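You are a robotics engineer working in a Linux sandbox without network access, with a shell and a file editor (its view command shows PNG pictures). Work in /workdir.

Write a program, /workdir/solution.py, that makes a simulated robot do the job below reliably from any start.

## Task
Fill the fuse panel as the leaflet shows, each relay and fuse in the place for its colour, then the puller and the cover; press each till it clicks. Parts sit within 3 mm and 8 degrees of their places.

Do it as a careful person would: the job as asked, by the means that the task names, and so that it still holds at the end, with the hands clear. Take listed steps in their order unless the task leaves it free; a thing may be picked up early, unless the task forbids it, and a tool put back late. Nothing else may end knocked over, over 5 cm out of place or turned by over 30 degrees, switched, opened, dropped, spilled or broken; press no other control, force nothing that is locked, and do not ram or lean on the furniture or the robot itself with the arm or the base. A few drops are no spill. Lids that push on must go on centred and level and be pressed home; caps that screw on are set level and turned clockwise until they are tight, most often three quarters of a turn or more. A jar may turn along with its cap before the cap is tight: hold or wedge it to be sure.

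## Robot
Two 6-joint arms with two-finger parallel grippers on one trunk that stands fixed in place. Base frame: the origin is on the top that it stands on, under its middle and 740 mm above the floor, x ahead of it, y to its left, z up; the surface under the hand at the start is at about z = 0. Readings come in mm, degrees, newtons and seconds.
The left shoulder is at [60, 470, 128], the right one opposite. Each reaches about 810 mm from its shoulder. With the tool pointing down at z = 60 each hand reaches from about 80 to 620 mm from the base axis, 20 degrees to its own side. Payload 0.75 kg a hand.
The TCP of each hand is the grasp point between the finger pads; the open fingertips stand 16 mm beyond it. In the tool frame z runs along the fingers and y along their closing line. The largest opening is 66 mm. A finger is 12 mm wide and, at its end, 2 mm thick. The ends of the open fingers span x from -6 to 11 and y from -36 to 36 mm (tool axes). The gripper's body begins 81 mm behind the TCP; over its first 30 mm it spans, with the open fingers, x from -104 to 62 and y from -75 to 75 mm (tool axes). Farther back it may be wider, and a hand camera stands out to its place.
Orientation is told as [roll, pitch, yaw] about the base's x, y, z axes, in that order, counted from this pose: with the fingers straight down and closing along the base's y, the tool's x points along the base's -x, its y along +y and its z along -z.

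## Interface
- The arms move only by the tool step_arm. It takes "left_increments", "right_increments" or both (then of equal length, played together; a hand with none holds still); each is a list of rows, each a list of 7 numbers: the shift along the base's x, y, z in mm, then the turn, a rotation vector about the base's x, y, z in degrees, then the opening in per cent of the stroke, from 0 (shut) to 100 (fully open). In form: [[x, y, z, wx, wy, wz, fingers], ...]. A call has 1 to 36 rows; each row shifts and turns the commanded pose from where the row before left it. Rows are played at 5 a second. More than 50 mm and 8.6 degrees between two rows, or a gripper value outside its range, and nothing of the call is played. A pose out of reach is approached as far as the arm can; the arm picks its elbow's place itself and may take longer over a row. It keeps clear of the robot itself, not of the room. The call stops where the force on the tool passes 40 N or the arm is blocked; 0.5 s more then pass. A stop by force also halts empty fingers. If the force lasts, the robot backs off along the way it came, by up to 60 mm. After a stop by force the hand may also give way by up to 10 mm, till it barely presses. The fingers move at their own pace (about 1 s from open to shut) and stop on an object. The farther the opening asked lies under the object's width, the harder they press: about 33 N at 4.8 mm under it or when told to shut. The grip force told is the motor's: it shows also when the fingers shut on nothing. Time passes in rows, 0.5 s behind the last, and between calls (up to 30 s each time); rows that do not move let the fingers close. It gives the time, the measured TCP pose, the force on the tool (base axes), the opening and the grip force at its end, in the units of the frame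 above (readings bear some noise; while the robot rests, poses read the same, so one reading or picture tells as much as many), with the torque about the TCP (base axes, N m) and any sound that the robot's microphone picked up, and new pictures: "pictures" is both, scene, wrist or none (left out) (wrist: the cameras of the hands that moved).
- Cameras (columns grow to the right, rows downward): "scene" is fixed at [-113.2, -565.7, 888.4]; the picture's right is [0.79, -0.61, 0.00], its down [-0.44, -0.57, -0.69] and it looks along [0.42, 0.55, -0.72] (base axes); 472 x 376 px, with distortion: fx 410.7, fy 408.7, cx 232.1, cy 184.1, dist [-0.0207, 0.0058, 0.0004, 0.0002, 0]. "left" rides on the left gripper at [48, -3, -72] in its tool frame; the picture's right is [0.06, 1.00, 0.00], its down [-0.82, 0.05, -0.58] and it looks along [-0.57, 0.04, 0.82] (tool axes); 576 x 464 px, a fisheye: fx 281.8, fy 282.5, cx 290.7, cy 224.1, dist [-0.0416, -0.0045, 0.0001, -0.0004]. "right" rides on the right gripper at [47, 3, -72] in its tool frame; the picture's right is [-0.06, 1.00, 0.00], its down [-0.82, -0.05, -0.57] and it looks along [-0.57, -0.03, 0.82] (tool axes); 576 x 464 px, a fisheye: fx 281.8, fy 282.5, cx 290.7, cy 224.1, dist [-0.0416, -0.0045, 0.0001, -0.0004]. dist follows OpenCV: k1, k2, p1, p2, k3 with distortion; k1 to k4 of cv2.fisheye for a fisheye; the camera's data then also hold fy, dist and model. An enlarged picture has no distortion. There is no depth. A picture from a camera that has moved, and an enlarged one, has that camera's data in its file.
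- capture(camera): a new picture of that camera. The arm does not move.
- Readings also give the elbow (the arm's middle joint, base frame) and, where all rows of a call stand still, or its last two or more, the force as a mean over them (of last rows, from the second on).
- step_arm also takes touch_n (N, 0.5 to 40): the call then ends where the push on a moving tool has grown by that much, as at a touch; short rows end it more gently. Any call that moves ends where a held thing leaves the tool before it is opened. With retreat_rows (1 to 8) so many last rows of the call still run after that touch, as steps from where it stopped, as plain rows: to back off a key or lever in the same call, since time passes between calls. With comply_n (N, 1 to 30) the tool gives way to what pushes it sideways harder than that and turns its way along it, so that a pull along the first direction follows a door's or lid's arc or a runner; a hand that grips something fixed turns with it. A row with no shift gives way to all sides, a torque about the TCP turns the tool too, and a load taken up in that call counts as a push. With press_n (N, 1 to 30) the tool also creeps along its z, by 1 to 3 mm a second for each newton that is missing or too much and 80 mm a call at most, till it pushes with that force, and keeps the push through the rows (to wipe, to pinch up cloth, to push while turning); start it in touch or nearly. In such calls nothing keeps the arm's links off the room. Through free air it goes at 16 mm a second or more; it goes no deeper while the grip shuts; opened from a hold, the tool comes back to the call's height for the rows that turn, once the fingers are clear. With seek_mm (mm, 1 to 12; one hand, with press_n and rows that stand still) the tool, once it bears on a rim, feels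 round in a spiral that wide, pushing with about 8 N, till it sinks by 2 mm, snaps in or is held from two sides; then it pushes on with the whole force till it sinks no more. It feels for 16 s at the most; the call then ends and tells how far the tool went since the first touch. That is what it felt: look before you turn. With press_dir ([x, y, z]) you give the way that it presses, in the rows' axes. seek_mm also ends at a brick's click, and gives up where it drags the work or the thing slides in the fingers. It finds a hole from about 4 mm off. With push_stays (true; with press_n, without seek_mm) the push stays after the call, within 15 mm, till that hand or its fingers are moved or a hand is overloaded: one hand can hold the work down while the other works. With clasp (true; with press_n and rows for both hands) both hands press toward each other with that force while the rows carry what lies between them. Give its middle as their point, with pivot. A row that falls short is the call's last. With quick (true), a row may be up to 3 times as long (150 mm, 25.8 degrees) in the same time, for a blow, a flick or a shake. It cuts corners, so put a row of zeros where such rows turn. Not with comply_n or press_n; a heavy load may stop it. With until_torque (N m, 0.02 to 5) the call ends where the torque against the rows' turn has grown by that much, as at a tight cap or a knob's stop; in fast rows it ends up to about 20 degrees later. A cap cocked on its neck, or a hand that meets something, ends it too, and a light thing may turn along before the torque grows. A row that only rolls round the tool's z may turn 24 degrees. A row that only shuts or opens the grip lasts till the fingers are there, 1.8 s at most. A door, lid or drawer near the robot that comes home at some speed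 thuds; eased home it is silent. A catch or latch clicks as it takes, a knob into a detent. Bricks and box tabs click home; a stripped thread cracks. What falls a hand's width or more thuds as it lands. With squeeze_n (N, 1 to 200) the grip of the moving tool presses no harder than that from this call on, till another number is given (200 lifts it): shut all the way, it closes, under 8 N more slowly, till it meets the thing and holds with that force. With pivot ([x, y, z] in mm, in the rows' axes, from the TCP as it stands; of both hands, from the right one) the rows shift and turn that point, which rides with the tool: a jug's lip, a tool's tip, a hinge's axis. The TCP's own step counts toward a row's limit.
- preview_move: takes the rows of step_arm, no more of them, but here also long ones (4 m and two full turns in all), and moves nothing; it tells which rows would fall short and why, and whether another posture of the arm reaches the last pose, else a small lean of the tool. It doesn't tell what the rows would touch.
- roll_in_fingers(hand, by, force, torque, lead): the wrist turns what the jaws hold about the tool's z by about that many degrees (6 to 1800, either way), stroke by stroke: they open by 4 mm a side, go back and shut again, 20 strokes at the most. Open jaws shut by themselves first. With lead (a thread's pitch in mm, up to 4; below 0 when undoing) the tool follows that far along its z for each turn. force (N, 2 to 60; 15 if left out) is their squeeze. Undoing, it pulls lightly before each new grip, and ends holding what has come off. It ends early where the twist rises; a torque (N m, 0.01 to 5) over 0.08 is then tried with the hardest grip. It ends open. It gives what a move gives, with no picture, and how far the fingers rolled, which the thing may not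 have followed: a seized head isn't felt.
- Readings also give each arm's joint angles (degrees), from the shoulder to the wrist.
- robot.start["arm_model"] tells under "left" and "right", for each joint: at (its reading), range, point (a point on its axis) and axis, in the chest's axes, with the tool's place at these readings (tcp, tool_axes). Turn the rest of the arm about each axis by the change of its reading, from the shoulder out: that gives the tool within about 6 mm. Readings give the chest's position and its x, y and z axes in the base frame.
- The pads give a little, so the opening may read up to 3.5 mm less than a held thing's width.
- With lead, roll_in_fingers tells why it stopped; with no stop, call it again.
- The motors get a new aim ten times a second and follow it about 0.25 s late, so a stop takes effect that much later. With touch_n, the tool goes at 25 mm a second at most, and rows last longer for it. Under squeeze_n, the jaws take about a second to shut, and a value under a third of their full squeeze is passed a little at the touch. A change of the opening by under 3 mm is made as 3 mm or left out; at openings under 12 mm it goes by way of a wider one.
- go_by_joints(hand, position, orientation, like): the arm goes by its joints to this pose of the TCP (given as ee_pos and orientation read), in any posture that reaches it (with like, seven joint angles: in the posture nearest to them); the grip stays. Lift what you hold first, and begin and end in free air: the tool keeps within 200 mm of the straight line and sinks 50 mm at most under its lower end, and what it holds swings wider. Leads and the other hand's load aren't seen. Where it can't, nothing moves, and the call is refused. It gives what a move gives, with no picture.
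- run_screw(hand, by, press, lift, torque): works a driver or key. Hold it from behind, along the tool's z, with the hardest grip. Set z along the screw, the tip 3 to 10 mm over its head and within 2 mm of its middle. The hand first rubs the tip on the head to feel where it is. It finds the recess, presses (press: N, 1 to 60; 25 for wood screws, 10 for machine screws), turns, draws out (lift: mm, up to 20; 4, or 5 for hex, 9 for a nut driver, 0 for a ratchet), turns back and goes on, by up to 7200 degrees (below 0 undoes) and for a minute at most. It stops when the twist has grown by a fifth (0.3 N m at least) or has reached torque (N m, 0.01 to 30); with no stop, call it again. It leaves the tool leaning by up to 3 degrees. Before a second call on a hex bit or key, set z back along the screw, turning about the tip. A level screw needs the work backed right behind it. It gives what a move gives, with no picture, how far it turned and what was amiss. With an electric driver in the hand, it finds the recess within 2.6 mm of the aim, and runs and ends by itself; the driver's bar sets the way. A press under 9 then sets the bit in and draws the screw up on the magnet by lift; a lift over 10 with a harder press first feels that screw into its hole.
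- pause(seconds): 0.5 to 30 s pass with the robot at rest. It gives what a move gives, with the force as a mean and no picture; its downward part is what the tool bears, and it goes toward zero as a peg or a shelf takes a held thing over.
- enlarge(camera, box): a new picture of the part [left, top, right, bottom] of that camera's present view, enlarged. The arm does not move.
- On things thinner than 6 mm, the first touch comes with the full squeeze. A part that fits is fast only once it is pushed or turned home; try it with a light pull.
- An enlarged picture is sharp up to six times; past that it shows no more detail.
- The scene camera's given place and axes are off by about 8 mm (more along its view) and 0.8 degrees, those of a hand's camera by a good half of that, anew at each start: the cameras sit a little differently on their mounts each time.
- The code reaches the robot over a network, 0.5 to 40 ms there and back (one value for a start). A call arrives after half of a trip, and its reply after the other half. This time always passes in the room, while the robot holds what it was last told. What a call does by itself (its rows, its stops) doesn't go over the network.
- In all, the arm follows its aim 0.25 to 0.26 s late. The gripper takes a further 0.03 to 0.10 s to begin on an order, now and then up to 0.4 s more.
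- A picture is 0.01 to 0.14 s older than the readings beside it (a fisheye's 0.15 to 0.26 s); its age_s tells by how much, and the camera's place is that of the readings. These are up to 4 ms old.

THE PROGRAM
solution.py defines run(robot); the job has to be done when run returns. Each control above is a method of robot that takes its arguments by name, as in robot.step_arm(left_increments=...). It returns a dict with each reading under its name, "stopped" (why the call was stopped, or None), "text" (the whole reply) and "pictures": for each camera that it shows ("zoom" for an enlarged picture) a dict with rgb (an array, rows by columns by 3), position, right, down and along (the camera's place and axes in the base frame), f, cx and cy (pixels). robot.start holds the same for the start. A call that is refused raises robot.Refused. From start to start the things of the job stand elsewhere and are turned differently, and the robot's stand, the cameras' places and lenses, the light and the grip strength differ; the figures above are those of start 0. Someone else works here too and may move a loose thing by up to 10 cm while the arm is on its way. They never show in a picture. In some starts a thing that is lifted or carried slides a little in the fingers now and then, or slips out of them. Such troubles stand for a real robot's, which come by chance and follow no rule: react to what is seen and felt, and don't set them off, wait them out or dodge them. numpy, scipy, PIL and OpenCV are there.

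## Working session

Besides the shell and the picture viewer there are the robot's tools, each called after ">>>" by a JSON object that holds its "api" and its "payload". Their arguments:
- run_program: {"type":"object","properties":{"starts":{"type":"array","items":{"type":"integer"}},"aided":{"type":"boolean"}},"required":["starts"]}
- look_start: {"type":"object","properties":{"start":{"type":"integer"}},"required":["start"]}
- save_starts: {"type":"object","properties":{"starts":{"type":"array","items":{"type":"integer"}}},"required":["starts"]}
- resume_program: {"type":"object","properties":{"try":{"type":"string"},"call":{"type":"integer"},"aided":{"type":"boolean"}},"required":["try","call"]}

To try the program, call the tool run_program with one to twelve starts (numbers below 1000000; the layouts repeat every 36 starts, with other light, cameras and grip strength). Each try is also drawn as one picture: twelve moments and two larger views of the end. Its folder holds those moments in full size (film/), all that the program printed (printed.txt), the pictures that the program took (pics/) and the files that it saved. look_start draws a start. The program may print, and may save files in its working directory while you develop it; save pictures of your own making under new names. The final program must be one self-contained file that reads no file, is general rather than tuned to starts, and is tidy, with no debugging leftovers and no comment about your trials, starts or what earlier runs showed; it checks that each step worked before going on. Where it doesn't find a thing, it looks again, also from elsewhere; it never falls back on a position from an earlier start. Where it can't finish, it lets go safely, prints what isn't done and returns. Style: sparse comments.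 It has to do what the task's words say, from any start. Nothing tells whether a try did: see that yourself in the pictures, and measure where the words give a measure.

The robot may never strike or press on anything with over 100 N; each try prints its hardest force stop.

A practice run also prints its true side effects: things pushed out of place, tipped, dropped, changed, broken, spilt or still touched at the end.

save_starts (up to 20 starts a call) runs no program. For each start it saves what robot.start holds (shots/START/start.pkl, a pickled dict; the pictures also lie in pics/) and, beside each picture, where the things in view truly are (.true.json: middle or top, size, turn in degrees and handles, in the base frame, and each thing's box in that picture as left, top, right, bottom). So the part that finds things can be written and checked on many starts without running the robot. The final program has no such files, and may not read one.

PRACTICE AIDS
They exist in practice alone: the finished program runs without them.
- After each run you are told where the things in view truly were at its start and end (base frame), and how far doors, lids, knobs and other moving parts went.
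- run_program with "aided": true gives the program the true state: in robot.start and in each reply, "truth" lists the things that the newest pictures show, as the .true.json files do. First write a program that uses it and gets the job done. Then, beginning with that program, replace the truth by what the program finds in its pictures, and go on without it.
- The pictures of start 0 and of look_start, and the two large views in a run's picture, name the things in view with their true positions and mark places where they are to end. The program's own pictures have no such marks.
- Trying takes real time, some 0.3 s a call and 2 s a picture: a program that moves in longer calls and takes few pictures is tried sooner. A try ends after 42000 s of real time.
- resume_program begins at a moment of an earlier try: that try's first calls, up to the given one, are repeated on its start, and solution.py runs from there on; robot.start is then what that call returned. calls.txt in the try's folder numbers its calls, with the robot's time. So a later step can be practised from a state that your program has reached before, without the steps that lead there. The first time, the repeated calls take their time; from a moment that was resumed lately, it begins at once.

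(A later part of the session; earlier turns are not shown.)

```bash
cd /workdir; cat src/40_arm.py src/45_body.py src/50_scene.py
```

```text
# ---------------------------------------------------------------- arms

DOWN = np.diag([-1.0, 1.0, -1.0])
LIMITS = np.array([[-170, -85, 22, -150, 18, -171], [170, 78, 162, 150, 122, 171]]) * DEG
FRICTION = np.array([0.27, 0.55, 0.45, 0.1, 0.12, 0.33]) * DEG  # by how much a joint trails its aim
STIFFNESS = np.array([43, 265, 227, 10.4, 37, 10.4]) * 1000  # N mm a radian
FULL_OPENING = 66.0


def about(axis, angles):
    """Rotations about a base axis (0, 1, 2), for an array of angles."""
    r = np.zeros(np.shape(angles) + (3, 3))
    i, j = (axis + 1) % 3, (axis + 2) % 3
    r[..., axis, axis] = 1
    r[..., i, i] = r[..., j, j] = np.cos(angles)
    r[..., j, i] = np.sin(angles)
    r[..., i, j] = -r[..., j, i]
    return r


def ease(n):
    return (1 - np.cos(np.pi * np.arange(1, n + 1) / n)) / 2


def sides_of(change):
    return np.sign(change) * (np.abs(change) > 0.1 * DEG)


class Arm:
    """Joint angles q are the motors'; the links truly stand at q + offsets."""

    def __init__(self, start, hand):
        model = start['arm_model'][hand]
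        points = np.array(model['point'] + [model['tcp']]) + start['chest position']
        self.hand, self.shoulder = hand, points[1]
        self.links = np.linalg.norm(points[[3, 5, 7]] - points[[1, 3, 5]], axis=1)
        self.offsets, self.trim = np.zeros(6), np.zeros(6)
        self.slack = np.array([-FRICTION, FRICTION])
        self.read(start)
        self.aim, self.grip = self.q + self.sag(self.q), FULL_OPENING
        self.gain = bench_gain(start['pictures'][hand]['rgb'])
        self.lens = View(start['pictures'][hand])
        self.mount = inv(self.reading) @ self.lens.told

    def read(self, reply):
        r = Rotation.from_euler('xyz', reply[self.hand + '_orientation'], degrees=True).as_matrix()
        self.reading = pose(r @ DOWN, reply[self.hand + '_ee_pos'])
        self.q = self.inverse(self.reading)
        self.opening = reply[self.hand + '_opening']
        self.force = np.array(reply[self.hand + '_force'])

    def chain(self, q):
        """Tool poses, and a point and the axis of each joint."""
        q = np.asarray(q)
        r, p, points, spins = np.eye(3), self.shoulder + np.zeros(q.shape[:-1] + (3,)), [], []
        for i, (axis, length) in enumerate(zip((2, 1, 1, 2, 1, 2), (0, self.links[0], self.links[1], 0, 0, self.links[2]))):
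            r = r @ about(axis, q[..., i])
            points.append(p)
            spins.append(r[..., axis])
            p = p + length * r[..., 2]
        tool = np.zeros(q.shape[:-1] + (4, 4))
        tool[..., :3, :3], tool[..., :3, 3], tool[..., 3, 3] = r, p, 1
        return tool, np.stack(points, -2), np.stack(spins, -2)

    def inverse(self, tool):
        """Joint angles with the elbow up; out of reach, the arm comes out stretched."""
        upper, fore, hand = self.links
        x, y, z = np.moveaxis(tool[..., :3, 3] - hand * tool[..., :3, 2] - self.shoulder, -1, 0)
        bend = np.arccos(np.clip((x * x + y * y + z * z - upper ** 2 - fore ** 2) / (2 * upper * fore), -1, 1))
        lift = np.arctan2(np.hypot(x, y), z) - np.arctan2(fore * np.sin(bend), upper + fore * np.cos(bend))
        swing = np.arctan2(y, x)
        m = about(1, -lift - bend) @ about(2, -swing) @ tool[..., :3, :3]
        return np.stack([swing, lift, bend, np.arctan2(m[..., 1, 2], m[..., 0, 2]),
                         np.arccos(np.clip(m[..., 2, 2], -1, 1)), np.arctan2(m[..., 2, 1], -m[..., 2, 0])], -1)

    def jacobian(self, q):
        tool, points, spins = self.chain(q)
        return np.c_[np.cross(spins, tool[:3, 3] - points), spins].T

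    def sag(self, q):
        """How far the aim has to lead each joint to bear the arm's weight."""
        tool, points, spins = self.chain(q)
        masses = ((0.5, points[2], 2), (0.7, points[4], 3), (1.0, apply(tool, [-20, 0, -100]), 6))
        torque = sum(m * np.cross(spins, p - points)[:, 2] * (np.arange(6) < n) for m, p, n in masses)
        return torque * [0, 1.15, 0.9, 6, 4, 6] * DEG / 1000

    def true(self, q=None):
        """Where the tool truly is at these motor angles; trim is what the last look showed on top."""
        tool = self.chain((self.q if q is None else q) + self.offsets)[0]
        tool[..., :3, :3] = rot(self.trim[3:]) @ tool[..., :3, :3]
        tool[..., :3, 3] += self.trim[:3]
        return tool

    def correct(self, q=None, tool=None):
        """Takes in that the tool truly stood at this pose; without one, forgets the last correction."""
        self.trim = np.zeros(6)
        if tool is not None:
            model = self.true(q)
            self.trim = np.r_[tool[:3, 3] - model[:3, 3], rotvec(tool[:3, :3] @ model[:3, :3].T)]

    def solve(self, tool):
        tool = np.array(tool)
        tool[..., :3, :3] = rot(-self.trim[3:]) @ tool[..., :3, :3]
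        tool[..., :3, 3] -= self.trim[:3]
        return self.inverse(tool) - self.offsets

    def room_at(self, q):
        """Degrees to the nearest joint limit, or to where the elbow would stand out into the room."""
        back = -self.links[0] * np.sin(q[..., 1])
        outwards = -back * np.sin(q[..., 0]) * np.sign(self.shoulder[1])
        elbow = np.minimum(95 - outwards, 165 - back) / 5
        return np.minimum(np.minimum(q - LIMITS[0], LIMITS[1] - q).min(-1) / DEG, elbow)

    def room(self, tool):
        return self.room_at(self.solve(tool))

    def swing(self, q, start=None):
        """A path on which all joints turn evenly."""
        start = self.q if start is None else start
        tools = self.chain(np.linspace(start, q, 9))[0]
        way = np.linalg.norm(np.diff(tools[:, :3, 3], axis=0), axis=1).sum()
        n = int(max(way / 26, np.abs(q - start).max() / DEG / 4.5)) + 2
        return start + (q - start) * ease(n)[:, None]

    def line(self, tool, step=20.0, start=None):
        """A straight path of the tool."""
        start = self.true(start)
        way, spin = tool[:3, 3] - start[:3, 3], rotvec(tool[:3, :3] @ start[:3, :3].T)
        n = int(max(np.linalg.norm(way) / step, np.linalg.norm(spin) / DEG / 4)) + 1
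        return self.solve([pose(rot(s * spin) @ start[:3, :3], start[:3, 3] + s * way) for s in ease(n)])

    def lead(self, q, sides):
        """The aim that brings the joints to q against sag, and against friction when they come from these sides."""
        return q + self.sag(q) + self.slack.mean(0) + sides * (self.slack[1] - self.slack[0]) / 2

    def rows(self, aims):
        rows, at = [], self.chain(self.aim)[0]
        for aim in aims:
            for n in itertools.count(1):
                tools = [at, *self.chain(np.linspace(self.aim, aim, n + 1)[1:])[0]]
                steps = [np.r_[b[:3, 3] - a[:3, 3], rotvec(b[:3, :3] @ a[:3, :3].T) / DEG] for a, b in zip(tools, tools[1:])]
                if (np.linalg.norm(np.reshape(steps, (n, 2, 3)), axis=2) < [49, 8.4]).all():
                    break
            rows += [[*map(float, step), 100 * self.grip / FULL_OPENING] for step in steps]
            self.aim, at = aim, tools[-1]
        return rows

    def learn(self, sides):
        """Takes in how far the joints, having moved freely, stayed behind their aim."""
        miss = np.clip(self.aim - self.lead(self.q, sides), -DEG, DEG) * np.abs(sides)
        self.slack += miss * np.where(sides * [[-1], [1]] > 0, 0.5, 0.15)
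        half = np.clip((self.slack[1] - self.slack[0]) / 2, FRICTION - 0.2 * DEG, FRICTION + 0.3 * DEG)
        edge = np.where(sides > 0, self.slack[1] - half, np.where(sides < 0, self.slack[0] + half, self.slack.mean(0)))
        edge = np.clip(edge, -1.5 * DEG, 1.5 * DEG)
        self.slack = np.array([edge - half, edge + half])


RUN_UP = np.array([0.5, 0.6, 0.6, 0.8, 0.8, 1.0]) * DEG


class HandView(View):
    def __init__(self, picture, arm):
        super().__init__(picture, arm.true() @ arm.mount, arm.gain)
        self.arm, self.q, self.opening = arm, arm.q, arm.opening

    def tool(self):
        return self.at @ inv(self.arm.mount)

    def fingers(self):
        return placed(self.tool(), finger_solids(self.opening))

    def open(self):
        """Where the camera sees past its own fingers."""
        clouds = [apply(self.tool(), half) for frame in FINGER_FRAMES for half in np.split(finger_points(self.opening, frame), 2)]
        pixels = np.stack(np.meshgrid(*map(np.arange, self.size)), -1)
        ahead = (pixels[..., 1] - self.c[1]) / self.f[1] < 0.66
        return self.holds(pixels) & ahead & ~silhouette(self, clouds, 4)


class Body:
    """The robot's controls, in terms of joint paths and views."""

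    def __init__(self, robot):
        self.robot, self.reply, self.still = robot, robot.start, True
        self.arms, self.heard = [Arm(robot.start, hand) for hand in HANDS], []

    def take(self, reply, still=False):
        self.reply = reply
        for arm in self.arms:
            arm.read(reply)
        self.still = still
        self.heard += [str(reply['heard'])] if reply.get('heard') else []
        return reply

    def glide(self, arm, q, sides=None):
        """A short move by the joints, which ends more exactly than rows do; gives the reason if stopped."""
        aim = arm.lead(q, sides_of(q - arm.q) if sides is None else sides)
        tool = arm.chain(aim)[0]
        orientation = Rotation.from_matrix(tool[:3, :3] @ DOWN).as_euler('xyz', degrees=True)
        try:
            reply = self.robot.go_by_joints(hand=arm.hand, position=tool[:3, 3].tolist(), orientation=orientation.tolist(),
                                            like=self.reply[arm.hand + '_joint angles'])
            arm.aim = aim
        except self.robot.Refused:
            reply = self.robot.step_arm(**{arm.hand + '_increments': arm.rows([aim, aim])})
        return self.take(reply)['stopped']

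    def play(self, paths, rest=0, **options):
        """Moves arms along their joint paths; gives the reason if that was cut short."""
        aims = {}
        for arm, path in paths.items():
            steps = np.diff([arm.q, *path], axis=0)
            sides = np.sign(steps) * np.abs(sides_of(np.abs(steps).sum(0)))
            aims[arm] = [arm.lead(q, s) for q, s in zip(path, sides)]
        return self.send(aims, rest, **options)

    def send(self, aims, rest=0, **options):
        rows = {arm: arm.rows(aims[arm]) for arm in aims}
        count = max(map(len, rows.values())) + rest
        for arm in aims:
            rows[arm] += [[0] * 6 + [100 * arm.grip / FULL_OPENING]] * (count - len(rows[arm]))
        for i in range(0, count, 36):
            moves = {arm.hand + '_increments': r[i:i + 36] for arm, r in rows.items()}
            reply = self.take(self.robot.step_arm(**moves, **options), rest > 0)
            reason = reply['stopped'] or next((key for key in reply if 'reach' in key), None)
            if not reason and i + 36 >= count and max(np.abs(arm.aim - arm.q).max() for arm in aims) > 12 * DEG:
                reason = 'did not get there'
            if reason:
                for arm in aims:
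                    arm.aim = arm.q
                    self.glide(arm, arm.q)
                return reason
        return None

    def line_up(self, arm, tool, goal, within, tries=4):
        """Brings the tool exactly to a pose, each joint coming from the side that the stroke to the goal goes on with."""
        q = arm.solve(tool)
        stroke = arm.solve(goal) - q
        sides = np.where(np.abs(stroke) > 0.1 * DEG, np.sign(stroke), np.where(q > arm.q, 1, -1))
        run_up = np.abs(stroke) * 8 / np.linalg.norm(goal[:3, 3] - tool[:3, 3])
        for _ in range(tries):
            stopped = self.play({arm: [q - sides * np.maximum(run_up, RUN_UP)]}) or self.glide(arm, q, sides)
            miss = twist(inv(tool @ shift(z=25)) @ arm.true() @ shift(z=25))
            if stopped or np.linalg.norm(miss[:3]) > 8:
                raise Trouble(f'something is in the way of the {arm.hand} hand')
            arm.learn(sides)
            if np.linalg.norm(miss * [1, 1, 0.5, 25, 25, 25]) < within:
                break
        return miss

    def push(self, arm, q, force):
        """Leans the aim down from q by what the joints give under this force."""
        return self.send({arm: [arm.lead(q, 0) - force * arm.jacobian(q)[2] / STIFFNESS]}, rest=1)

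    def grip(self, arm, opening, **options):
        arm.grip = opening
        self.take(self.robot.step_arm(**{arm.hand + '_increments': [[0] * 6 + [100 * opening / FULL_OPENING]]}, **options), True)

    def look(self, arm, points=None):
        """A view from the hand's camera; with points, an enlarged one that shows them."""
        if not self.still:
            self.take(self.robot.pause(seconds=0.5), True)
        if points is None:
            return HandView(self.robot.capture(camera=arm.hand)['pictures'][arm.hand], arm)
        arm.lens.at = arm.true() @ arm.mount
        pixels = arm.lens.project(points)
        low, high = pixels.min(0), pixels.max(0)
        half = np.clip((high - low).max() / 2, 48, 230)
        middle = np.clip((low + high) / 2, half, arm.lens.size - half)
        frame = [int(round(v)) for v in np.r_[middle - half, middle + half]]
        return HandView(self.robot.enlarge(camera=arm.hand, box=frame)['pictures']['zoom'], arm)


# ---------------------------------------------------------------- colours

BENCH = np.array([172.0, 138.0, 95.0])
HUES = {  # hue, its tolerance, least saturation; with the picture balanced on the bench's colour
    'red': (357, 13, 0.25), 'yellow': (56, 13, 0.25), 'green': (128, 26, 0.18),
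    'teal': (180, 18, 0.3), 'blue': (218, 16, 0.45), 'purple': (275, 25, 0.22)}


def hsv(rgb):
    return cv2.cvtColor(np.asarray(rgb, np.float32) / 255, cv2.COLOR_RGB2HSV).transpose(2, 0, 1)


def bench_gain(rgb):
    hue, sat, value = hsv(rgb)
    wood = (hue > 15) & (hue < 48) & (sat > 0.3) & (sat < 0.7) & (value > 0.25)
    return BENCH / np.median(rgb[wood], 0) if wood.mean() > 0.02 else np.ones(3)


def ramp(x, low, high):
    return np.clip((x - low) / (high - low), 0, 1)


def likeness(view, colour):
    """From 0 to 1 for each pixel."""
    hue, sat, value = view.tones
    if colour == 'wood':
        return ramp(np.abs(hue - 35), 12, 9) * ramp(sat * value, 0.13, 0.17) * ramp(np.abs(sat - 0.48), 0.23, 0.18) * ramp(value, 0.26, 0.32)
    if colour == 'black':
        return ramp(value, 0.52, 0.44) * ramp(sat * value, 0.11, 0.07)
    if colour == 'grey':
        return ramp(value, 0.28, 0.38) * ramp(sat, 0.22, 0.14)
    if colour == 'white':
        return ramp(value, 0.55, 0.65) * ramp(sat, 0.28, 0.2)
    if colour == 'orange':
        hue = hue - 14 * np.maximum(ramp(sat, 0.6, 1), (view.rgb[..., 0] > 250) * ramp(sat, 0.5, 0.56) * (hue > 24))
        return ramp(hue, 6, 10) * ramp(hue, 30, 27) * ramp(sat, 0.25, 0.35) * ramp(value, 0.2, 0.3)
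    centre, tolerance, least = HUES[colour]
    off = np.abs((hue - centre + 180) % 360 - 180)
    return ramp(off, 1.3 * tolerance, 0.8 * tolerance) * ramp(sat, least - 0.06, least + 0.06) * ramp(value, 0.12, 0.2)


def blobs(weights, least):
    count, _, stats, centres = cv2.connectedComponentsWithStats((weights > 0.5).astype(np.uint8))
    return centres[1:][stats[1:, 4] >= least].reshape(-1, 2)


# ---------------------------------------------------------------- the panel as the yardstick for both arms

def align(view, points, pixels, guess, cov):
    """The pose near the guess that puts these points on these pixels, and its uncertainty."""
    at, info = guess, np.linalg.inv(cov)
    for _ in range(6):
        now = view.project(apply(at, points)).ravel()
        jac = np.array([view.project(apply(at @ from_twist(d), points)).ravel() - now for d in np.eye(6) * 1e-4]).T / 1e-4
        normal = jac.T @ jac / 4 + info
        at = at @ from_twist(np.linalg.solve(normal, jac.T @ (pixels.ravel() - now) / 4 - info @ twist(inv(guess) @ at)))
    return at, np.linalg.inv(normal)


def sway(tool, at, mm, degrees):
    """The uncertainty of a thing's pose that comes of the tool's."""
    carry = adjoint(inv(at) @ tool)
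    return carry @ spread(mm, degrees) @ carry.T


def spot_panel(view, tool):
    """A first pose of the panel, from its row of coloured labels."""
    labels = np.array([[-53, y, DECK] for kind, _, _, y in SOCKETS if kind == 'fuse'])
    pixels = {c: blobs(cv2.GaussianBlur(likeness(view, c), (0, 0), 1.2) * 1.3, 8) for c in set(FUSE_COLOURS)}
    places = {c: view.ground(p, DECK) for c, p in pixels.items()}
    best = []
    for (i, a), (j, b) in itertools.combinations(enumerate(FUSE_COLOURS), 2):
        for p, q in itertools.product(places[a], places[b]) if j - i in (2, 3, 4) else ():
            if abs(np.linalg.norm(p - q) / 22 / (j - i) - 1) < 0.25:
                gaps = [np.linalg.norm(places[c] - p - (q - p) * (k - i) / (j - i), axis=1) for k, c in enumerate(FUSE_COLOURS)]
                matches = [(k, g.argmin()) for k, g in enumerate(gaps) if len(g) and g.min() < 6]
                if len(matches) > len(best):
                    r = axes(EZ, np.cross(p - q, EZ))
                    best, guess = matches, pose(r, p - r @ labels[i])
    if len(best) < 5:
        return None
    return align(view, labels[[k for k, _ in best]], np.array([pixels[FUSE_COLOURS[k]][n] for k, n in best]),
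                 guess, sway(tool, guess, 12, 3) + spread([20, 20, 0.1], [0.1, 0.1, 5]))


def calibrate(arms, sights, panel):
    """Sets the joint offsets that explain the sights of the panel, and gives its pose."""
    prior = np.r_[np.tile([1, 1.2, 1.5, 2.5, 1.2, 3], 2) * DEG, 200, 200, 1]
    for _ in range(3):
        normal = np.diag(prior ** -2.0)
        pull = -normal @ np.r_[arms[0].offsets, arms[1].offsets, 0, 0, 0]
        for arm, q, tool, cov in sights:
            seen, model = panel @ tool, arm.chain(q + arm.offsets)[0]
            miss = np.r_[seen[:3, 3] - model[:3, 3], rotvec(seen[:3, :3] @ model[:3, :3].T)]
            carry = adjoint(shift(*-seen[:3, 3]) @ panel)
            jac, k = np.zeros((6, 15)), 6 * arms.index(arm)
            jac[:, k:k + 6] = arm.jacobian(q + arm.offsets)
            jac[:, 12:] = -carry[:, [0, 1, 5]]
            info = np.linalg.inv(carry @ cov @ carry.T + spread(1.3, 0.35))
            normal += jac.T @ info @ jac
            pull += jac.T @ info @ miss
        d = np.linalg.solve(normal, pull)
        for k, arm in enumerate(arms):
            arm.offsets = arm.offsets + d[6 * k:6 * k + 6]
        panel = panel @ from_twist(np.r_[d[12:14], 0, 0, 0, d[14]])
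    return panel
```

```bash
cd /workdir; cat src/80_job.py; cat src/70_plan.py
```

```text
# ---------------------------------------------------------------- getting about and looking

SURVEY = (  # x, y, z, heading, slant of the left and the right hand
    ((360, 470, 280, 10, -10), (360, -150, 250, 15, -3)), ((170, 310, 280, 0, -15), (170, -90, 280, -5, -10)),
    ((380, 330, 280, 25, -10), (260, -220, 280, 0, -10)), ((360, 150, 250, -15, -3), (170, -310, 280, 0, -15)),
    ((170, 90, 280, 5, -10), (380, -330, 280, -25, -10)))


class Explorer:
    """Moves the hands through free air and keeps the scene up to date."""

    def __init__(self, robot):
        self.body, self.scene = Body(robot), Scene()
        self.arms, self.sights, self.hold, self.surveys = self.body.arms, [], None, 0
        for arm in self.arms:
            view = HandView(robot.start['pictures'][arm.hand], arm)
            view.at = arm.mount
            fit = Fit(finger_shape(FULL_OPENING), np.eye(4), sway(arm.mount, np.eye(4), [3, 3, 5], [.3, .3, .5]), [view], floor=0.03)
            if fit.share > 0.6:
                arm.mount = inv(fit.at) @ arm.mount
            self.body.glide(arm, arm.q)

    def other(self, arm):
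        return self.arms[arm is self.arms[0]]

    def holds(self, arm):
        return self.hold is not None and self.hold.arm is arm

    def move(self, arm, path, rest=0):
        stopped = self.body.play({arm: path}, rest)
        if self.holds(arm) and arm.opening < 3:
            raise Trouble(f'the {self.hold.thing} slipped out of the {arm.hand} hand')
        if stopped:
            raise Trouble(f'the {arm.hand} hand was stopped: {stopped}')

    def go(self, arm, tool, rest=0):
        """To a pose in free air, above whatever lies between."""
        points = hand_points(max(arm.grip, arm.opening))
        if self.holds(arm):
            points = np.r_[points, self.hold.points()]
        self.move(arm, route(arm, tool, self.scene.relief(), points), rest)

    def lift(self, arm, by, rest=0):
        self.move(arm, arm.line(arm.true(raised(arm, arm.true(), arm.true()[2, 3] + by)), 14), rest)

    def park(self, arm):
        arm.correct()
        tool = upright(260, np.sign(arm.shoulder[1]) * 330, 200)
        if np.linalg.norm(arm.true()[:3, 3] - tool[:3, 3]) > 25:
            self.go(arm, tool)

    def sight(self, view, guess, cov, least=300):
        """Fits the panel in a view; if that is good, keeps it for the calibration and gives the panel's seeming pose."""
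        screens, veiled = view.fingers(), self.holds(view.arm) and self.hold.kind == 'cover'
        if self.holds(view.arm):
            screens += placed(view.tool() @ self.hold.at, self.hold.thing.shape.solids)
        fit = Fit(self.scene.face, guess, cov, [view], screens)
        if fit.share < (0.5 if veiled else 0.64) or fit.count < least:
            return None
        if self.scene.panel is None:
            self.sights.append((view.arm, view.q, inv(fit.at) @ view.tool(), fit.cov))
        return fit.at

    def register(self, view, mm=3.0, degrees=0.8):
        """Corrects the view and its arm by the panel, if enough of that shows."""
        arm, tool, panel = view.arm, view.tool(), self.scene.panel.at
        seen = self.sight(view, panel, sway(tool, panel, mm, degrees), 120)
        if seen is not None:
            arm.correct(view.q, panel @ inv(seen) @ tool)
            view.at = arm.true(view.q) @ arm.mount
        return seen is not None

    def survey(self):
        """Looks over the whole bench, from other places each time."""
        body, scene, views = self.body, self.scene, []
        if self.surveys > 4:
            raise Unfinished('not all things are to be found')
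        aside = np.array([[0, 0, 0, 0, 0], [-25, 20, -20, 20, 12], [-15, -25, -35, -20, 5]][self.surveys % 3])
        self.surveys += 1
        for arm in self.arms:
            if scene.panel:
                self.park(arm)
            arm.grip = FULL_OPENING
        body.play({arm: arm.line(shift(z=np.clip(240 - arm.true()[2, 3], 0, 60)) @ arm.true()) for arm in self.arms})
        for pair in SURVEY:
            body.play({arm: arm.swing(arm.solve(upright(*p + aside))) for arm, p in zip(self.arms, pair)}, rest=1)
            views += [body.look(arm) for arm in self.arms]
        if scene.panel is None:
            views += self.find_panel(views)
        for view in views:
            view.at = view.arm.true(view.q) @ view.arm.mount
        scene.map(views, [arm.shoulder for arm in self.arms])
        for arm in self.arms:
            self.park(arm)

    def find_panel(self, views):
        """Places the panel and calibrates both arms on it; gives the further views that this took."""
        def spot(view):
            guess = spot_panel(view, view.tool())
            return guess and self.sight(view, *guess)

        found = [at for at in map(spot, views) if at is not None]
        if not found:
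            raise Trouble('the panel is not in sight')
        panel, more = calibrate(self.arms, self.sights, flat(found[0])), []
        for arm, side in zip(self.arms, (1, -1)):
            other = self.other(arm)
            self.body.play({other: other.swing(other.solve(upright(260, -side * 330, 250)))})
            for dx, heading, slant in ((-70, -40 * side, 10), (10, 10 * side, -5), (-30, -80 * side, 5)):
                tools = [upright(panel[0, 3] + dx, panel[1, 3] + side * dy, 175, heading, slant) for dy in range(20, 250, 20)]
                tools = [tool for tool in tools if arm.room(tool) > 6]
                if tools:
                    self.body.play({arm: arm.swing(arm.solve(tools[0]))}, rest=1)
                    more.append(self.body.look(arm))
                    self.sight(more[-1], panel, sway(more[-1].tool(), panel, 5, 1.5))
        self.scene.panel = Thing('panel', 'black', calibrate(self.arms, self.sights, panel))
        return more

    def examine(self, thing):
        """Looks closely at a thing and what lies around it, from a new side."""
        scene, cover = self.scene, thing.kind == 'cover'
        place, relief = thing.middle() + [0, 0, 35 * cover], scene.relief(thing)
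        options = [(arm, *vantage(arm, place, 250 if cover else 200, relief, thing.sights)) for arm in self.arms]
        arm, tool, _ = min(options, key=lambda option: option[2] + np.linalg.norm(option[0].shoulder - place) / 200)
        thing.sights.append(tool[:3, :3] @ SIGHT)
        self.park(self.other(arm))
        arm.correct()
        arm.grip = FULL_OPENING
        self.go(arm, tool, rest=1)
        wide = self.body.look(arm)
        self.register(wide)
        if cover:
            fit = fit_cover(thing.at, wide)
            scene.cover = Thing('cover', 'clear', flat(fit.at)) if fit.share > 0.68 else find_cover([wide], True)
            if scene.cover:
                scene.cover.merit, scene.cover.fresh = fit.share, fit.share > 0.68
                scene.cover.sights, scene.cover.shunned = thing.sights, thing.shunned
        else:
            scene.update(self.body.look(arm, place + corners(box(115, 115, 10))), wide)

    def locate(self, kind, colour, seat):
        """A loose thing of this colour that has just been seen well."""
        def doubt(thing):
            trouble = len(thing.shunned) + len(thing.sights) * (not thing.sure)
            return trouble - 2 * thing.fresh * thing.sure - 4 * min(thing.merit, 0.55) + thing.middle()[1] * seat[1, 3] / 1e5

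        for _ in range(30):
            things = [thing for thing in (self.scene.cover, *self.scene.loose) if thing and thing.colour == colour]
            things = [thing for thing in things if len(thing.sights) < 3 or (thing.sure and kind != 'cover') or thing.merit > 0.5]
            if not things:
                self.survey()
                continue
            thing = min(things, key=doubt)
            if thing.fresh and (thing.sure or len(thing.sights) >= 3):
                thing.sure = True
                return thing
            self.examine(thing)
        raise Trouble(f'the {colour} {kind} is not to be made out')


# ---------------------------------------------------------------- planning

SIGHT = unit([-np.tan(8 * DEG), 0, 1])  # in the tool's axes: the middle of what the fingers leave in view


def upright(x, y, z, heading=0, slant=0):
    """The tool pointing down, or slanted towards its heading."""
    return pose(about(2, heading * DEG) @ about(1, -slant * DEG) @ DOWN, (x, y, z))


def vantage(arm, target, distance, relief, unlike=()):
    """A pose for a close look at a point, unlike the lines of sight used before, and its cost."""
    headings, slants = np.array(list(itertools.product(range(-180, 180, 15), (0, 10, 20, 30, 40)))).T
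    tools = np.tile(np.eye(4), (len(slants), 1, 1))
    tools[:, :3, :3] = about(2, headings * DEG) @ about(1, -slants * DEG) @ DOWN
    tools[:, :3, 3] = target - tools[:, :3, :3] @ (arm.mount[:3, 3] + distance * SIGHT)
    sights = tools[:, :3, :3] @ SIGHT
    ray = target + [0, 0, 3] - sights[:, None] * np.arange(25, 100, 4)[:, None]
    cost = slants / 10 + np.abs(headings) / 60 + 3 * (relief.gap(ray, 8) < 0)
    cost += np.maximum(6 - arm.room(tools), 0) * 4 + 50 * (relief.gap(carried(tools, hand_points(FULL_OPENING)), 12) < 10)
    for sight in unlike:
        cost += 12 * ramp(lean(sights, sight), 25, 10)
    return tools[cost.argmin()], cost.min()


def route(arm, tool, relief, points):
    """A joint path to a pose that keeps the points, which ride with the tool, above all things."""
    goal, here, options = arm.solve(tool), arm.true(), []
    least = min(arm.room_at(goal), arm.room_at(arm.q), 2) - 2
    for floor in (0, 70, 110, 140, 180, 220)[2 * (np.linalg.norm((tool - here)[:2, 3]) > 70):]:
        up, over = (raised(arm, t, floor) for t in (here, tool))
        for middle in (arm.swing(over, up), arm.line(arm.true(over), 26, up)):
            if np.abs(np.diff([up, *middle], axis=0)).max() > 15 * DEG:
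                continue
            rise = arm.line(arm.true(up)) if np.abs(up - arm.q).max() > 0.1 * DEG else np.zeros((0, 6))
            sink = arm.line(tool, 20, over) if np.abs(over - goal).max() > 0.1 * DEG else np.zeros((0, 6))
            tools = arm.true(np.array([up, *middle]))
            away = np.minimum(*(np.linalg.norm(tools[:, :2, 3] - t[:2, 3], axis=1) for t in (here, tool)))
            clouds = carried(tools, points)
            spare = np.where(away > 25, relief.gap(clouds, 14) - 22, relief.gap(clouds, 5) - 6).min()
            spare = min(spare, 10 * (arm.room_at(middle).min() - least))
            options.append((spare, np.concatenate([rise, middle, sink])))
            if spare >= 0:
                return options[-1][1]
    return max(options, key=lambda option: option[0])[1] if options else arm.swing(goal)


def raised(arm, tool, floor):
    """Joint angles for the pose lifted towards a height, as far as the arm has room."""
    lifts = np.linspace(0, max(0, floor - tool[2, 3]), 12)
    q = arm.solve([shift(z=z) @ tool for z in lifts])
    room = arm.room_at(q)
    return q[np.cumprod(room >= min(room[0], 0)).sum() - 1]
```

```bash
cd /workdir; cat src/90_work.py
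```

```text
# ---------------------------------------------------------------- the work

TRAVEL = {'cube': BLADE, 'slim': BLADE, 'fuse': BLADE, 'puller': 13.6, 'cover': DECK - LEDGE}  # from the mouth to the seat
SEAT_Z = {'cube': SOCKET_TOP, 'slim': SOCKET_TOP, 'fuse': SOCKET_TOP, 'puller': SOCKET_TOP - 13.6, 'cover': LEDGE}


def around(at, kind, margin):
    """Points for an enlarged view of a part, or of the cover's handle."""
    b = HANDLE if kind == 'cover' else gripped_box(kind, 2 * bool(BLADES[kind]))
    return apply(at, corners(b + np.array([[-margin], [margin]]) * (1 + (kind == 'puller'))))


def stripe_turn(view, kind, at):
    """The turn about its axis that brings a relay's stripe to where it shows, and how plain that is."""
    band = np.array([[np.mean(KEYED[kind][0]), y, HEIGHT[kind]] for y in np.linspace(*KEYED[kind][1], 15)[1:-1]])
    top = LATTICE * size_of(kind) * [0.8, 0.8, 0] + [0, 0, HEIGHT[kind]]
    plain = np.median(seen_on(view, view.smooth.mean(-1), apply(at, top)))
    angles = range(0, 360, 90 if kind == 'cube' else 180)
    marks = [np.percentile(np.abs(np.log((seen_on(view, view.smooth.mean(-1), apply(at @ turn(EZ, a), band)) + 9) / (plain + 9))), 25)
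             for a in angles]
    return angles[np.argmax(marks)], max(marks) - sorted(marks)[-2]


class Fitter(Explorer):
    def install(self, kind, colour, x, y):
        """Brings a thing of this colour into its seat."""
        seat = self.scene.panel.at @ shift(x, y, SEAT_Z[kind])
        for thing in self.scene.loose:
            thing.fresh, thing.sights = False, []
        for _ in range(16):
            try:
                if self.bring(self.locate(kind, colour, seat), seat):
                    self.scene.seat(Thing(kind, colour, seat))
                    return
            except Trouble as trouble:
                print(f'{colour} {kind}: {trouble}')
                self.recover()
        raise Unfinished(f'the {colour} {kind} would not go in')

    def bring(self, thing, seat):
        """Takes a thing as far towards its seat as one go allows; tells whether it is in."""
        plan = None if self.lies_on(thing) else best_grasp(thing, self.arms, seat, self.scene.relief(thing), thing.shunned)[1]
        if plan is None:
            thing, seat, plan = self.make_room(thing)
            if plan is None:
                return False
        self.pick(thing, *plan)
        for _ in range(6):
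            hold = self.hold
            cost, step, plan = next_step(hold, self.other(hold.arm), seat, self.scene.relief())
            if cost == np.inf:
                break
            if step == 'set down':
                self.set_down(plan)
                return False
            if step == 'hand over':
                self.hand_over(*plan)
            else:
                hold.at = plan
                if self.plug_in(seat):
                    return True
        raise Trouble('it sits badly in the fingers')

    def lies_on(self, thing):
        """The loose parts that lie on this one."""
        points = apply(thing.at, BODY[thing.kind].mean(0) + 0.8 * LATTICE * size_of(thing.kind)) if thing.kind in BODY else None
        return [other for other in self.scene.loose if points is not None and other is not thing and other.sure
                and apart(other, thing) < 40 and other.middle()[2] > thing.middle()[2]
                and Relief(other.blocks()).gap(points) < 0]

    def make_room(self, thing):
        """Looks again at what hems a thing in; gives a neighbour to put aside, and the plan to take it."""
        near = sorted((other for other in self.scene.loose if other is not thing and apart(other, thing) < 60),
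                      key=lambda other: (other not in self.lies_on(thing), apart(other, thing)))
        for other in near:
            if not other.sure and len(other.sights) < 2:
                self.examine(other)
                return thing, None, None
            if not other.sure:
                self.scene.loose.remove(other)
                return thing, None, None
            if other.colour not in ('brown', 'white'):
                plan = best_grasp(other, self.arms, None, self.scene.relief(other), other.shunned)[1]
                if plan:
                    return other, None, plan
        thing.fresh = False
        thing.shunned.append(np.zeros((4, 4)))
        raise Trouble('there is no way to take it')

    # ---- taking and laying down

    def pick(self, thing, hold, grip, opening):
        body, arm, kind = self.body, hold.arm, thing.kind
        self.park(self.other(arm))
        thing.fresh, arm.grip = False, opening
        self.go(arm, thing.at @ grip @ shift(z=-HOVER), rest=1)
        view = body.look(arm, around(thing.at, kind, 9))
        level = np.abs(thing.at[2, :3]).max() > 0.998
        cov = sway(shift(*thing.middle() + [0, 0, 40 * (kind == 'cover')]), thing.at, 2.5, [0.7, 0.7, 3] if level else 4)
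        screens = view.fingers() + block_solids(blocks_of([*self.scene.carriers, *self.scene.seated]))
        fit = Fit(thing.shape, thing.at, cov, [view], screens, floor=0.03)
        tool = fit.at @ grip
        if fit.share < min(0.7, thing.merit - 0.12) or np.linalg.norm((tool - thing.at @ grip)[:3, 3]) > 11:
            thing.sure = kind == 'cover'
            raise Trouble('it does not lie as expected')
        thing.shunned.append(tool)
        thing.at, relief = fit.at, self.scene.relief()
        ways = [tool @ shift(z=-back) for back in (14, 20, 28, 36)]
        above = next((way for way in ways if relief.gap(apply(way, finger_points(opening)), 7) > 4), ways[-1])
        body.line_up(arm, above, tool, 1.2, 3)
        self.move(arm, arm.line(tool, 8))
        body.grip(arm, 0, squeeze_n=12 if hold.axis() == 2 else 200)
        if not -4.5 < arm.opening - hold.width() < 4:
            body.grip(arm, max(opening, arm.opening + 6))
            self.move(arm, arm.line(above))
            raise Trouble('the fingers missed it')
        self.scene.forget(thing)
        self.hold, hold.origin = hold, tool
        self.lift(arm, 45, rest=1)
        self.look_in_hand(doubtful=kind in BODY and (kind != 'puller' or thing.at[2, 2] < 0.9))

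    def look_in_hand(self, doubtful=False):
        """Finds how the thing sits between the fingers; gives by how many mm and degrees that has changed."""
        hold = self.hold
        arm, kind, before = hold.arm, hold.kind, hold.at
        view = self.body.look(arm, None if kind == 'cover' else around(hold.pose(), kind, 9))
        view.at, fits = arm.mount, []
        screens = finger_solids(arm.opening) + placed(inv(arm.true()) @ self.scene.panel.at, self.scene.face.solids) * (kind != 'cover')
        for wide in (1, 2.5):
            cov = sway(shift(*CONTACT), before, [2 * wide, 0.7, 2 * wide], [2, 4 * wide, 2])
            fits.append(Fit(hold.thing.shape, before, cov, [view], screens, floor=0.03))
            if doubtful and fits[-1].share > 0.4:
                fits += fit_turned(kind, fits[-1].at, 1, 2, view, screens)[:1]
            fit = max(fits, key=lambda f: f.support + 4 * (f.at[:3, 2] @ before[:3, 2] > 0.7))
            if fit.share > 0.75:
                break
        if fit.share < 0.5:
            raise Trouble('it is not to be made out between the fingers')
        hold.at = fit.at
        if kind in KEYED and lean(hold.at[:3, 2], -EZ) < 35:
            angle, plainness = stripe_turn(view, kind, hold.at)
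            hold.at = hold.at @ turn(EZ, angle * (plainness > 0.1))
        change = twist(inv(before) @ hold.at)
        return np.linalg.norm(change[:3]) + np.linalg.norm(change[3:]) / DEG

    def set_down(self, tool):
        hold, arm = self.hold, self.hold.arm
        self.park(self.other(arm))
        self.go(arm, shift(z=30) @ tool)
        self.move(arm, arm.line(tool, 8))
        self.hold = None
        self.body.grip(arm, hold.width() + 9)
        thing = hold.thing
        thing.at, thing.fresh, thing.merit, thing.sights, thing.shunned = tool @ hold.at, True, 0.9, [], thing.shunned[:-1]
        self.scene.remember(thing)
        self.move(arm, arm.line(arm.true() @ shift(z=-40)))

    def hand_over(self, place, taken):
        body, hold = self.body, self.hold
        giver, taker, depth = hold.arm, taken.arm, DEPTH[hold.kind]
        giver.correct()
        self.go(giver, place @ inv(hold.at), rest=1)
        if self.look_in_hand() > 7:
            return
        place, taker.grip = hold.pose(), taken.width() + 10
        tool = place @ inv(taken.at)
        self.go(taker, tool @ shift(z=-depth - 65))
        self.move(taker, taker.line(tool @ shift(z=-depth - 18)), rest=1)
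        view = body.look(taker, around(place, hold.kind, 12))
        screens = view.fingers() + placed(giver.true(), finger_solids(giver.opening))
        fit = Fit(hold.thing.shape, place, spread([3, 3, 1.5], 1), [view], screens, floor=0.03)
        if fit.share > 0.55:
            tool = fit.at @ inv(taken.at)
        body.line_up(taker, tool @ shift(z=-depth - 7), tool, 1.2, 3)
        self.move(taker, taker.line(tool, 8))
        body.grip(taker, 0, squeeze_n=200)
        if -4.5 < taker.opening - taken.width() < 3:
            self.hold, taken.origin = taken, None
            done = giver
        else:
            done = taker
        body.grip(done, (hold if done is giver else taken).width() + 10)
        self.move(done, done.line(done.true() @ shift(z=-65)))
        self.park(done)
        self.look_in_hand()

    # ---- plugging in

    def plug_in(self, seat):
        """Lowers the held thing into its seat and presses it home; tells whether it got in."""
        body, hold = self.body, self.hold
        arm, travel = hold.arm, TRAVEL[hold.kind]

        def at(height):
            return seat @ shift(z=height) @ inv(hold.at)

        def height():
            return (inv(seat) @ hold.pose())[2, 3]

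        def aside():
            return np.linalg.norm((inv(seat) @ hold.pose())[:2, 3])

        self.park(self.other(arm))
        arm.correct()
        self.go(arm, at(travel + 16), rest=1)
        if self.look_in_hand() > 12:
            return False
        self.register(body.look(arm))
        for _ in range(2):
            body.line_up(arm, at(travel + 4), at(travel - 5), 0.8)
            self.register(body.look(arm), 1.5, 0.4)
            if aside() < 1:
                break
        else:
            body.line_up(arm, at(travel + 4), at(travel - 5), 0.8)
        body.heard.clear()
        self.move(arm, np.r_[arm.line(at(travel - 5), 4), arm.line(at(0), 4, arm.solve(at(travel - 5)))], rest=1)
        for force in (6, 12, 19, 26, 32, 38):
            if body.heard or height() < -4 or (force > 12 and height() > travel - 3.5) or body.push(arm, arm.solve(at(0)), force):
                break
        body.push(arm, arm.q, 0)
        if not body.heard and height() < travel - 3.5:
            self.look_in_hand()
        if not body.heard and not (-4.5 < height() < travel - 3.5 and aside() < 3):
            self.move(arm, arm.line(at(travel + 16)), rest=1)
            return False
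        self.hold = None
        body.grip(arm, hold.release())
        self.lift(arm, 32)
        return bool(body.heard) or self.press_home(arm, hold.thing, seat)

    def press_home(self, arm, thing, seat):
        """Presses on the thing's top with shut fingers until it clicks."""
        body = self.body
        r = axes(-EZ, arm.true()[:3, 0]) if arm.room(pose(axes(-EZ, arm.true()[:3, 0]), arm.true()[:3, 3])) > 2 else arm.true()[:3, :3]
        tool = pose(r, apply(seat, [0, 0, HEIGHT[thing.kind]]) - r @ TIP)
        body.grip(arm, 0)
        body.line_up(arm, shift(z=12) @ tool, tool, 1)
        body.play({arm: arm.line(shift(z=2) @ tool, 4)})
        for force in (12, 20, 26, 32, 37, 44, 52):
            if body.heard or body.push(arm, arm.solve(tool), force):
                break
        body.push(arm, arm.q, 0)
        self.lift(arm, 30)
        if not body.heard:
            thing.at, thing.sure = seat, False
            self.scene.remember(thing)
            raise Trouble('it did not click')
        return True

    # ---- when something goes wrong

    def recover(self):
        """Frees both hands and brings them clear."""
        hold = self.hold
        for arm in self.arms:
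            if not self.holds(arm) and lean(arm.true()[:3, 2], -EZ) > 25:
                self.body.play({arm: arm.line(arm.true() @ shift(z=-40))})
        if hold and hold.arm.opening > 3:
            try:
                self.lift(hold.arm, 40)
                tool = setting_down(hold, self.arms, self.scene.relief())[1] if hold.kind in BODY else None
                self.set_down(next(t for t in (tool, hold.origin, upright(190, 0, 35)) if t is not None))
                hold.thing.fresh = False
            except Trouble as trouble:
                print(trouble)
        if self.hold:
            self.hold, thing = None, hold.thing
            self.body.grip(hold.arm, hold.width() + 10)
            place = hold.pose()[:3, 3] * [1, 1, 0]
            thing.at = shift(*place + self.scene.terrain().under(place) * EZ) @ (thing.at if thing.kind == 'cover' else np.eye(4))
            thing.sure, thing.fresh, thing.merit, thing.sights = thing.kind == 'cover', False, 0.6, []
            self.scene.remember(thing)
        for arm in self.arms:
            self.body.play({arm: arm.line(arm.true(raised(arm, arm.true(), 110)))})


def run(robot):
    fitter, todo = Fitter(robot), [*SOCKETS, ('cover', 'clear', 0, 0)]
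    try:
        while fitter.scene.panel is None:
            with contextlib.suppress(Trouble):
                fitter.survey()
        while todo:
            fitter.install(*todo[0])
            del todo[0]
    except Unfinished as reason:
        print(f'Giving up: {reason}. Not done:', ', '.join(f'{colour} {kind}' for kind, colour, _, _ in todo))
    for arm in fitter.arms:
        with contextlib.suppress(Trouble):
            fitter.park(arm)
```

```bash
cd /workdir; cat src/75_grasp.py
```

```text
# ---------------------------------------------------------------- grasps

TIP = np.array([3.1, 0, 16])  # between the fingertips, in the tool's axes
CONTACT = TIP - [0, 0, 5]
PAD = np.array([TIP + [x, 0, -z] for x in (-4, 0, 4) for z in np.arange(0.5, 10)])
TIP_POINTS = FINGER_POINTS[FINGER_POINTS[:, 2] > -32]
DEPTH = {'cube': 11, 'slim': 10, 'fuse': 12, 'puller': 18, 'cover': 14}  # of a grip from the top
SYMMETRIES = {kind: (0,) if kind in KEYED else (0, 180) for kind in HEIGHT}
HOVER = 50


def poses(r, p):
    out = np.zeros(np.broadcast_shapes(r.shape[:-2], p.shape[:-1]) + (4, 4))
    out[..., :3, :3], out[..., :3, 3], out[..., 3, 3] = r, p, 1
    return out


def gripped_box(kind, axis):
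    return HANDLE if kind == 'cover' else BODY[kind] - [[0, 0, BLADE * (axis == 2)], [0, 0, 0]]


class Hold:
    """A thing between an arm's fingers; at is its pose in the tool's frame."""

    def __init__(self, arm, thing, at):
        self.arm, self.thing, self.kind, self.at, self.origin = arm, thing, thing.kind, at, None

    def axis(self):
        return np.abs(self.at[1, :3]).argmax()

    def width(self):
        return np.ptp(gripped_box(self.kind, self.axis())[:, self.axis()])

    def points(self):
        return np.concatenate([block_points(self.at, b) for b in self.thing.shape.boxes])

    def pose(self):
        return self.arm.true() @ self.at

    def release(self):
        """The opening that just lets go."""
        return max(self.width() + 4, 13)


def grips(thing):
    """Tool poses in the thing's frame that come from above: closing axis, square pose, skewed pose, cost."""
    kind, top = thing.kind, HEIGHT[thing.kind]
    middles = [(axis, [0, 0, z], cost + 1.5 * axis * (kind == 'puller')) for axis in ((0,) if kind == 'cover' else (0, 1))
               for z, cost in ((top - DEPTH[kind] + 5, 0.3), (top / 2, 0.2), (6.5, 0))[:1 if kind == 'cover' else 3]]
    if BLADES.get(kind):
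        middles += [(2, [x, 0, (top - BLADE) / 2], 3) for x in ((-8.15, 8.15) if kind == 'fuse' else (0,))]
    skews = [(0, 0)] + [(yaw, roll) for yaw in (0, -15, 15) for roll in (0, -10, 10, -20, 20) if (yaw or roll) and kind in BODY]
    for (axis, middle, cost), angle, flip in itertools.product(middles, range(0, 360, 10), (1, -1)):
        y = flip * np.eye(3)[axis]
        z = about(axis, angle * DEG) @ np.eye(3)[axis - 1]
        square_on = np.c_[np.cross(y, z), y, z]
        for yaw, roll in skews if thing.at[2, :3] @ z < -0.45 else ():
            r = square_on @ about(2, yaw * DEG) @ about(0, roll * DEG)
            tilt = lean(thing.at[:3, :3] @ r[:, 2], -EZ)
            if tilt < 52:
                yield (axis, *(pose(m, middle - m @ CONTACT) for m in (square_on, r)),
                       cost + 0.03 * tilt + 0.08 * abs(yaw) + 0.1 * abs(roll))


def contact_share(kind, axis, grip):
    """How much of the worse pad meets its face."""
    b, shares = gripped_box(kind, axis), []
    pad, way = carried(grip, PAD), grip[:, None, :3, 1]
    for face in b[:, axis]:
        met = pad + way * ((face - pad[..., axis]) / way[..., axis])[..., None]
        shares.append(((met > b[0] - 0.01) & (met < b[1] + 0.01)).all(-1).mean(-1))
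    return np.minimum(*shares)


def free_grasps(thing, relief):
    """For each grip, the best depth and opening among the things around: square pose, skewed pose, opening, cost."""
    axis, square_on, skewed, cost = map(np.array, zip(*grips(thing)))
    way = np.abs(skewed[:, :3, 1])
    along = way[np.arange(len(way)), axis]
    width = np.array([np.ptp(gripped_box(thing.kind, k)[:, k]) for k in range(3)])[axis] / along + 14 * np.sqrt(1 - along.clip(0, 1) ** 2)
    best = [np.zeros(len(axis)), width, np.full(len(axis), np.inf)]
    for margin, penalty in ((5, 0), (3, 0.5), (2, 1.5), (1, 3)):
        tools, back = thing.at @ skewed, np.zeros(len(axis))
        apart_by = tools[:, None, :3, 1] * (width / 2 + margin)[:, None, None]
        points = np.concatenate([carried(tools, TIP_POINTS * [1, s, 1]) + s * apart_by for s in (1, -1)], 1)
        for _ in range(3):
            short = 0.7 - relief.gap(points - back[:, None, None] * tools[:, None, :3, 2], min(margin, 4))
            back += np.clip(short, 0, 20) / -tools[:, 2, 2]
        grip, share = skewed @ poses(np.eye(3), -back[:, None] * EZ), np.zeros(len(axis))
        for k in set(axis):
            share[axis == k] = contact_share(thing.kind, k, grip[axis == k])
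        total = np.where((short < 0.2) & (share > 0.15), cost + penalty + 5 * ramp(share, 0.6, 0.15), np.inf)
        best = np.where(total < best[2], [back, width + 2 * margin, total], best)
    back = poses(np.eye(3), -best[0][:, None] * EZ)
    return square_on @ back, skewed @ back, best[1], best[2]


def tightness(room):
    return np.where(room > 1, 3 * ramp(room, 9, 1), np.inf)


def seating(hold, seat, relief):
    """How an arm can put what it holds into its seat: cost, and the hold the right way round."""
    options = []
    for angle in SYMMETRIES[hold.kind]:
        at = hold.at @ turn(EZ, angle)
        tool = seat @ inv(at)
        room = min(hold.arm.room(tool), hold.arm.room(shift(z=40) @ tool) + 2)
        clear = min(relief.gap(apply(tool, finger_points(hold.release()))), relief.gap(apply(tool, PALM_POINTS), 6) - 5)
        tilt, depth = lean(tool[:3, 2], -EZ), HEIGHT[hold.kind] - apply(inv(at), TIP)[2]
        cost = tightness(room) + 0.05 * tilt + 0.003 * lean(tool[:3, 0], -EX) + 0.15 * max(abs(depth - DEPTH[hold.kind]) - 3, 0)
        options.append((cost if tilt < 32 and clear > -1 and hold.axis() < 2 and depth > 4 else np.inf, at))
    return min(options, key=lambda option: option[0])


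def hands_gap(relative, openings):
    """The room between two hands, the second standing at this pose in the frame of the first."""
    gaps = []
    for at, mine, theirs in ((relative, *openings), (inv(relative), *openings[::-1])):
        points = apply(at, hand_points(theirs))
        gaps += [(points @ planes[:, :3].T + planes[:, 3]).max(1).min()
                 for planes in finger_solids(mine) + [box_planes(b + [[-3], [3]]) for b in PALM]]
    return min(gaps)


MEETINGS = np.array(list(itertools.product((170, 210, 260, 320), (-40, 0, 40), (120, 170), (-20, 0, 20), (-30, -15, 0, 15, 30),
                                           range(-180, 180, 15))), float)  # x, y, z, yaw, roll, pitch


def meeting(hold, taker, seat, relief):
    """Where the other hand can take a part over by its top: cost, the part's pose, and that hand's hold."""
    giver, give, best = hold.arm, inv(hold.at), (np.inf, None, None)
    for x in (EX, -EX) if hold.axis() == 0 else (EY, -EY) if hold.axis() == 1 else ():
        r = axes(-EZ, x)
        take = pose(r, [0, 0, HEIGHT[hold.kind] - DEPTH[hold.kind]] - r @ TIP)
        taken = Hold(taker, hold.thing, inv(take))
        after = seating(taken, seat, relief)[0]
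        if after == np.inf or min(hands_gap(hold.at @ take @ shift(z=-back), (hold.width(), taken.width() + 10)) for back in (0, 15, 30)) < 1:
            continue
        left, right = (give[:3, 2], take[:3, 2])[::1 if giver.hand == 'left' else -1]
        frame = axes(right - left, left + right + 1e-3 * give[:3, 1])
        yaw, roll, pitch = MEETINGS[:, 3:].T * DEG
        places = poses(about(2, yaw) @ about(0, roll) @ about(1, pitch) @ axes(EY, -EZ) @ frame.T, MEETINGS[:, :3])
        room = np.min([arm.room(places @ grip @ shift(z=-back)) + back / 25
                       for arm, grip in ((giver, give), (taker, take)) for back in (0, 70)], 0)
        cost = after + tightness(room - 1) + np.abs(MEETINGS - [190, 0, 120, 0, 0, 0]) @ [0.006, 0.003, 0.004, 0.005, 0.005, 0.006]
        for k in np.argsort(cost)[:20]:
            points = np.concatenate([apply(places[k] @ grip, hand_points(50)) for grip in (give, take)])
            if cost[k] < best[0] and relief.gap(points, 12) > 25:
                best = cost[k], places[k], taken
    return best


def setting_down(hold, nexts, relief):
    """A free place to lay a part for one of these arms to take it from its side: cost and the tool's pose."""
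    size = size_of(hold.kind)
    cells = grid(0)[::4, ::4].reshape(-1, 3)
    cells = cells[(cells[:, 0] > 110) & (cells[:, 0] < 480) & (np.abs(cells[:, 1]) < 340)]
    room = np.max([np.min([arm.room(poses(DOWN, cells + [0, 0, z])) for z in (15, 70)], 0) for arm in nexts], 0)
    price = tightness(room - 4) + np.linalg.norm(cells - [190, 0, 0], axis=1) / 200
    price += sum(cost * (relief.under(cells, margin) > 0) for margin, cost in ((26, 1e3), (34, 2), (42, 1), (52, 0.4)))
    cells, price = cells[np.argsort(price)[:40]], np.sort(price)[:40]
    lying = [r for r in QUARTER_TURNS if r[2, 2] == 0 and np.abs(r[2]) @ size < size.min() + 3 and r[0, 2] > 0]
    r = (about(2, np.arange(0, 360, 15) * DEG)[:, None] @ lying).reshape(-1, 3, 3)
    tools = poses(r, np.abs(r[:, 2]) @ size[:, None] / 2 * EZ) @ shift(*-BODY[hold.kind].mean(0)) @ inv(hold.at)
    drop = np.maximum(0.7 - carried(tools, hand_points(hold.width() + 8))[..., 2].min(1), 0)
    tilt = lean(tools[:, :3, 2], -EZ)
    tools = poses(np.eye(3), cells[:, None] + drop[:, None] * EZ) @ tools
    room = np.minimum(hold.arm.room(tools), hold.arm.room(shift(z=HOVER) @ tools))
    cost = price[:, None] + tightness(room) + np.where((tilt < 60) & (drop < 14), 0.02 * tilt + 0.2 * drop, np.inf)
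    for k in np.argsort(cost, None)[:30]:
        tool = tools.reshape(-1, 4, 4)[k]
        if cost.flat[k] < 100 and relief.gap(apply(tool, PALM_POINTS), 8) > 6:
            return cost.flat[k], tool
    return np.inf, None


def next_step(hold, other, seat, relief):
    """The best thing to do with what a hand holds: cost, name of the step, its plan. Without a seat, it is put aside."""
    arms, steps = (hold.arm, other), []
    if seat is not None:
        cost, at = seating(hold, seat, relief)
        steps.append((cost, 'seat', at))
    if seat is not None and hold.kind in BODY and steps[0][0] > 1:
        cost, *plan = meeting(hold, other, seat, relief)
        steps.append((cost + 1, 'hand over', plan))
    if hold.kind in BODY and min([step[0] for step in steps], default=np.inf) > 5.5:
        givers = [arm for arm, inserter in zip(arms, arms[::-1])
                  if seat is None or inserter.room(upright(*seat[:3, 3] + [0, 0, 60])) > 2]
        cost, tool = setting_down(hold, givers or arms, relief)
        steps.append((cost + 5.5 * (seat is not None), 'set down', tool))
    return min(steps, key=lambda step: step[0])


def best_grasp(thing, arms, seat, relief, shunned=()):
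    """The best way to take a thing for what is to come: the hold, the tool's pose in the thing's frame, the opening."""
    square_on, skewed, openings, cost = free_grasps(thing, relief)
    tools, best, known = thing.at @ skewed, (np.inf, None), {}
    rooms = [np.min([arm.room(t) for t in (tools, tools @ shift(z=-HOVER), shift(z=35) @ tools)], 0) for arm in arms]
    costs = cost + tightness(np.array(rooms))
    for tried in shunned:
        costs += 2.5 * (np.einsum('nij,ij->n', tools[:, :3, :3], tried[:3, :3]) > 2.9)
    for n, k in zip(*np.unravel_index(np.argsort(costs, None), costs.shape)):
        if costs[n, k] >= best[0] or len(known) > 60:
            break
        way = tools[k] @ np.array([shift(z=-back) for back in (0, 10, 25, HOVER)])
        if relief.gap(carried(way, finger_points(openings[k])), 1).min() < -0.5 or relief.gap(carried(way, PALM_POINTS), 6).min() < 4:
            continue
        hold, key = Hold(arms[n], thing, inv(square_on[k])), (n, *np.rint(square_on[k, :3] * [9, 9, 9, 0.3]).ravel())
        if key not in known:
            known[key] = next_step(hold, arms[1 - n], seat, relief)[0]
        if costs[n, k] + known[key] < best[0]:
            best = costs[n, k] + known[key], (hold, skewed[k], openings[k])
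    return best
```

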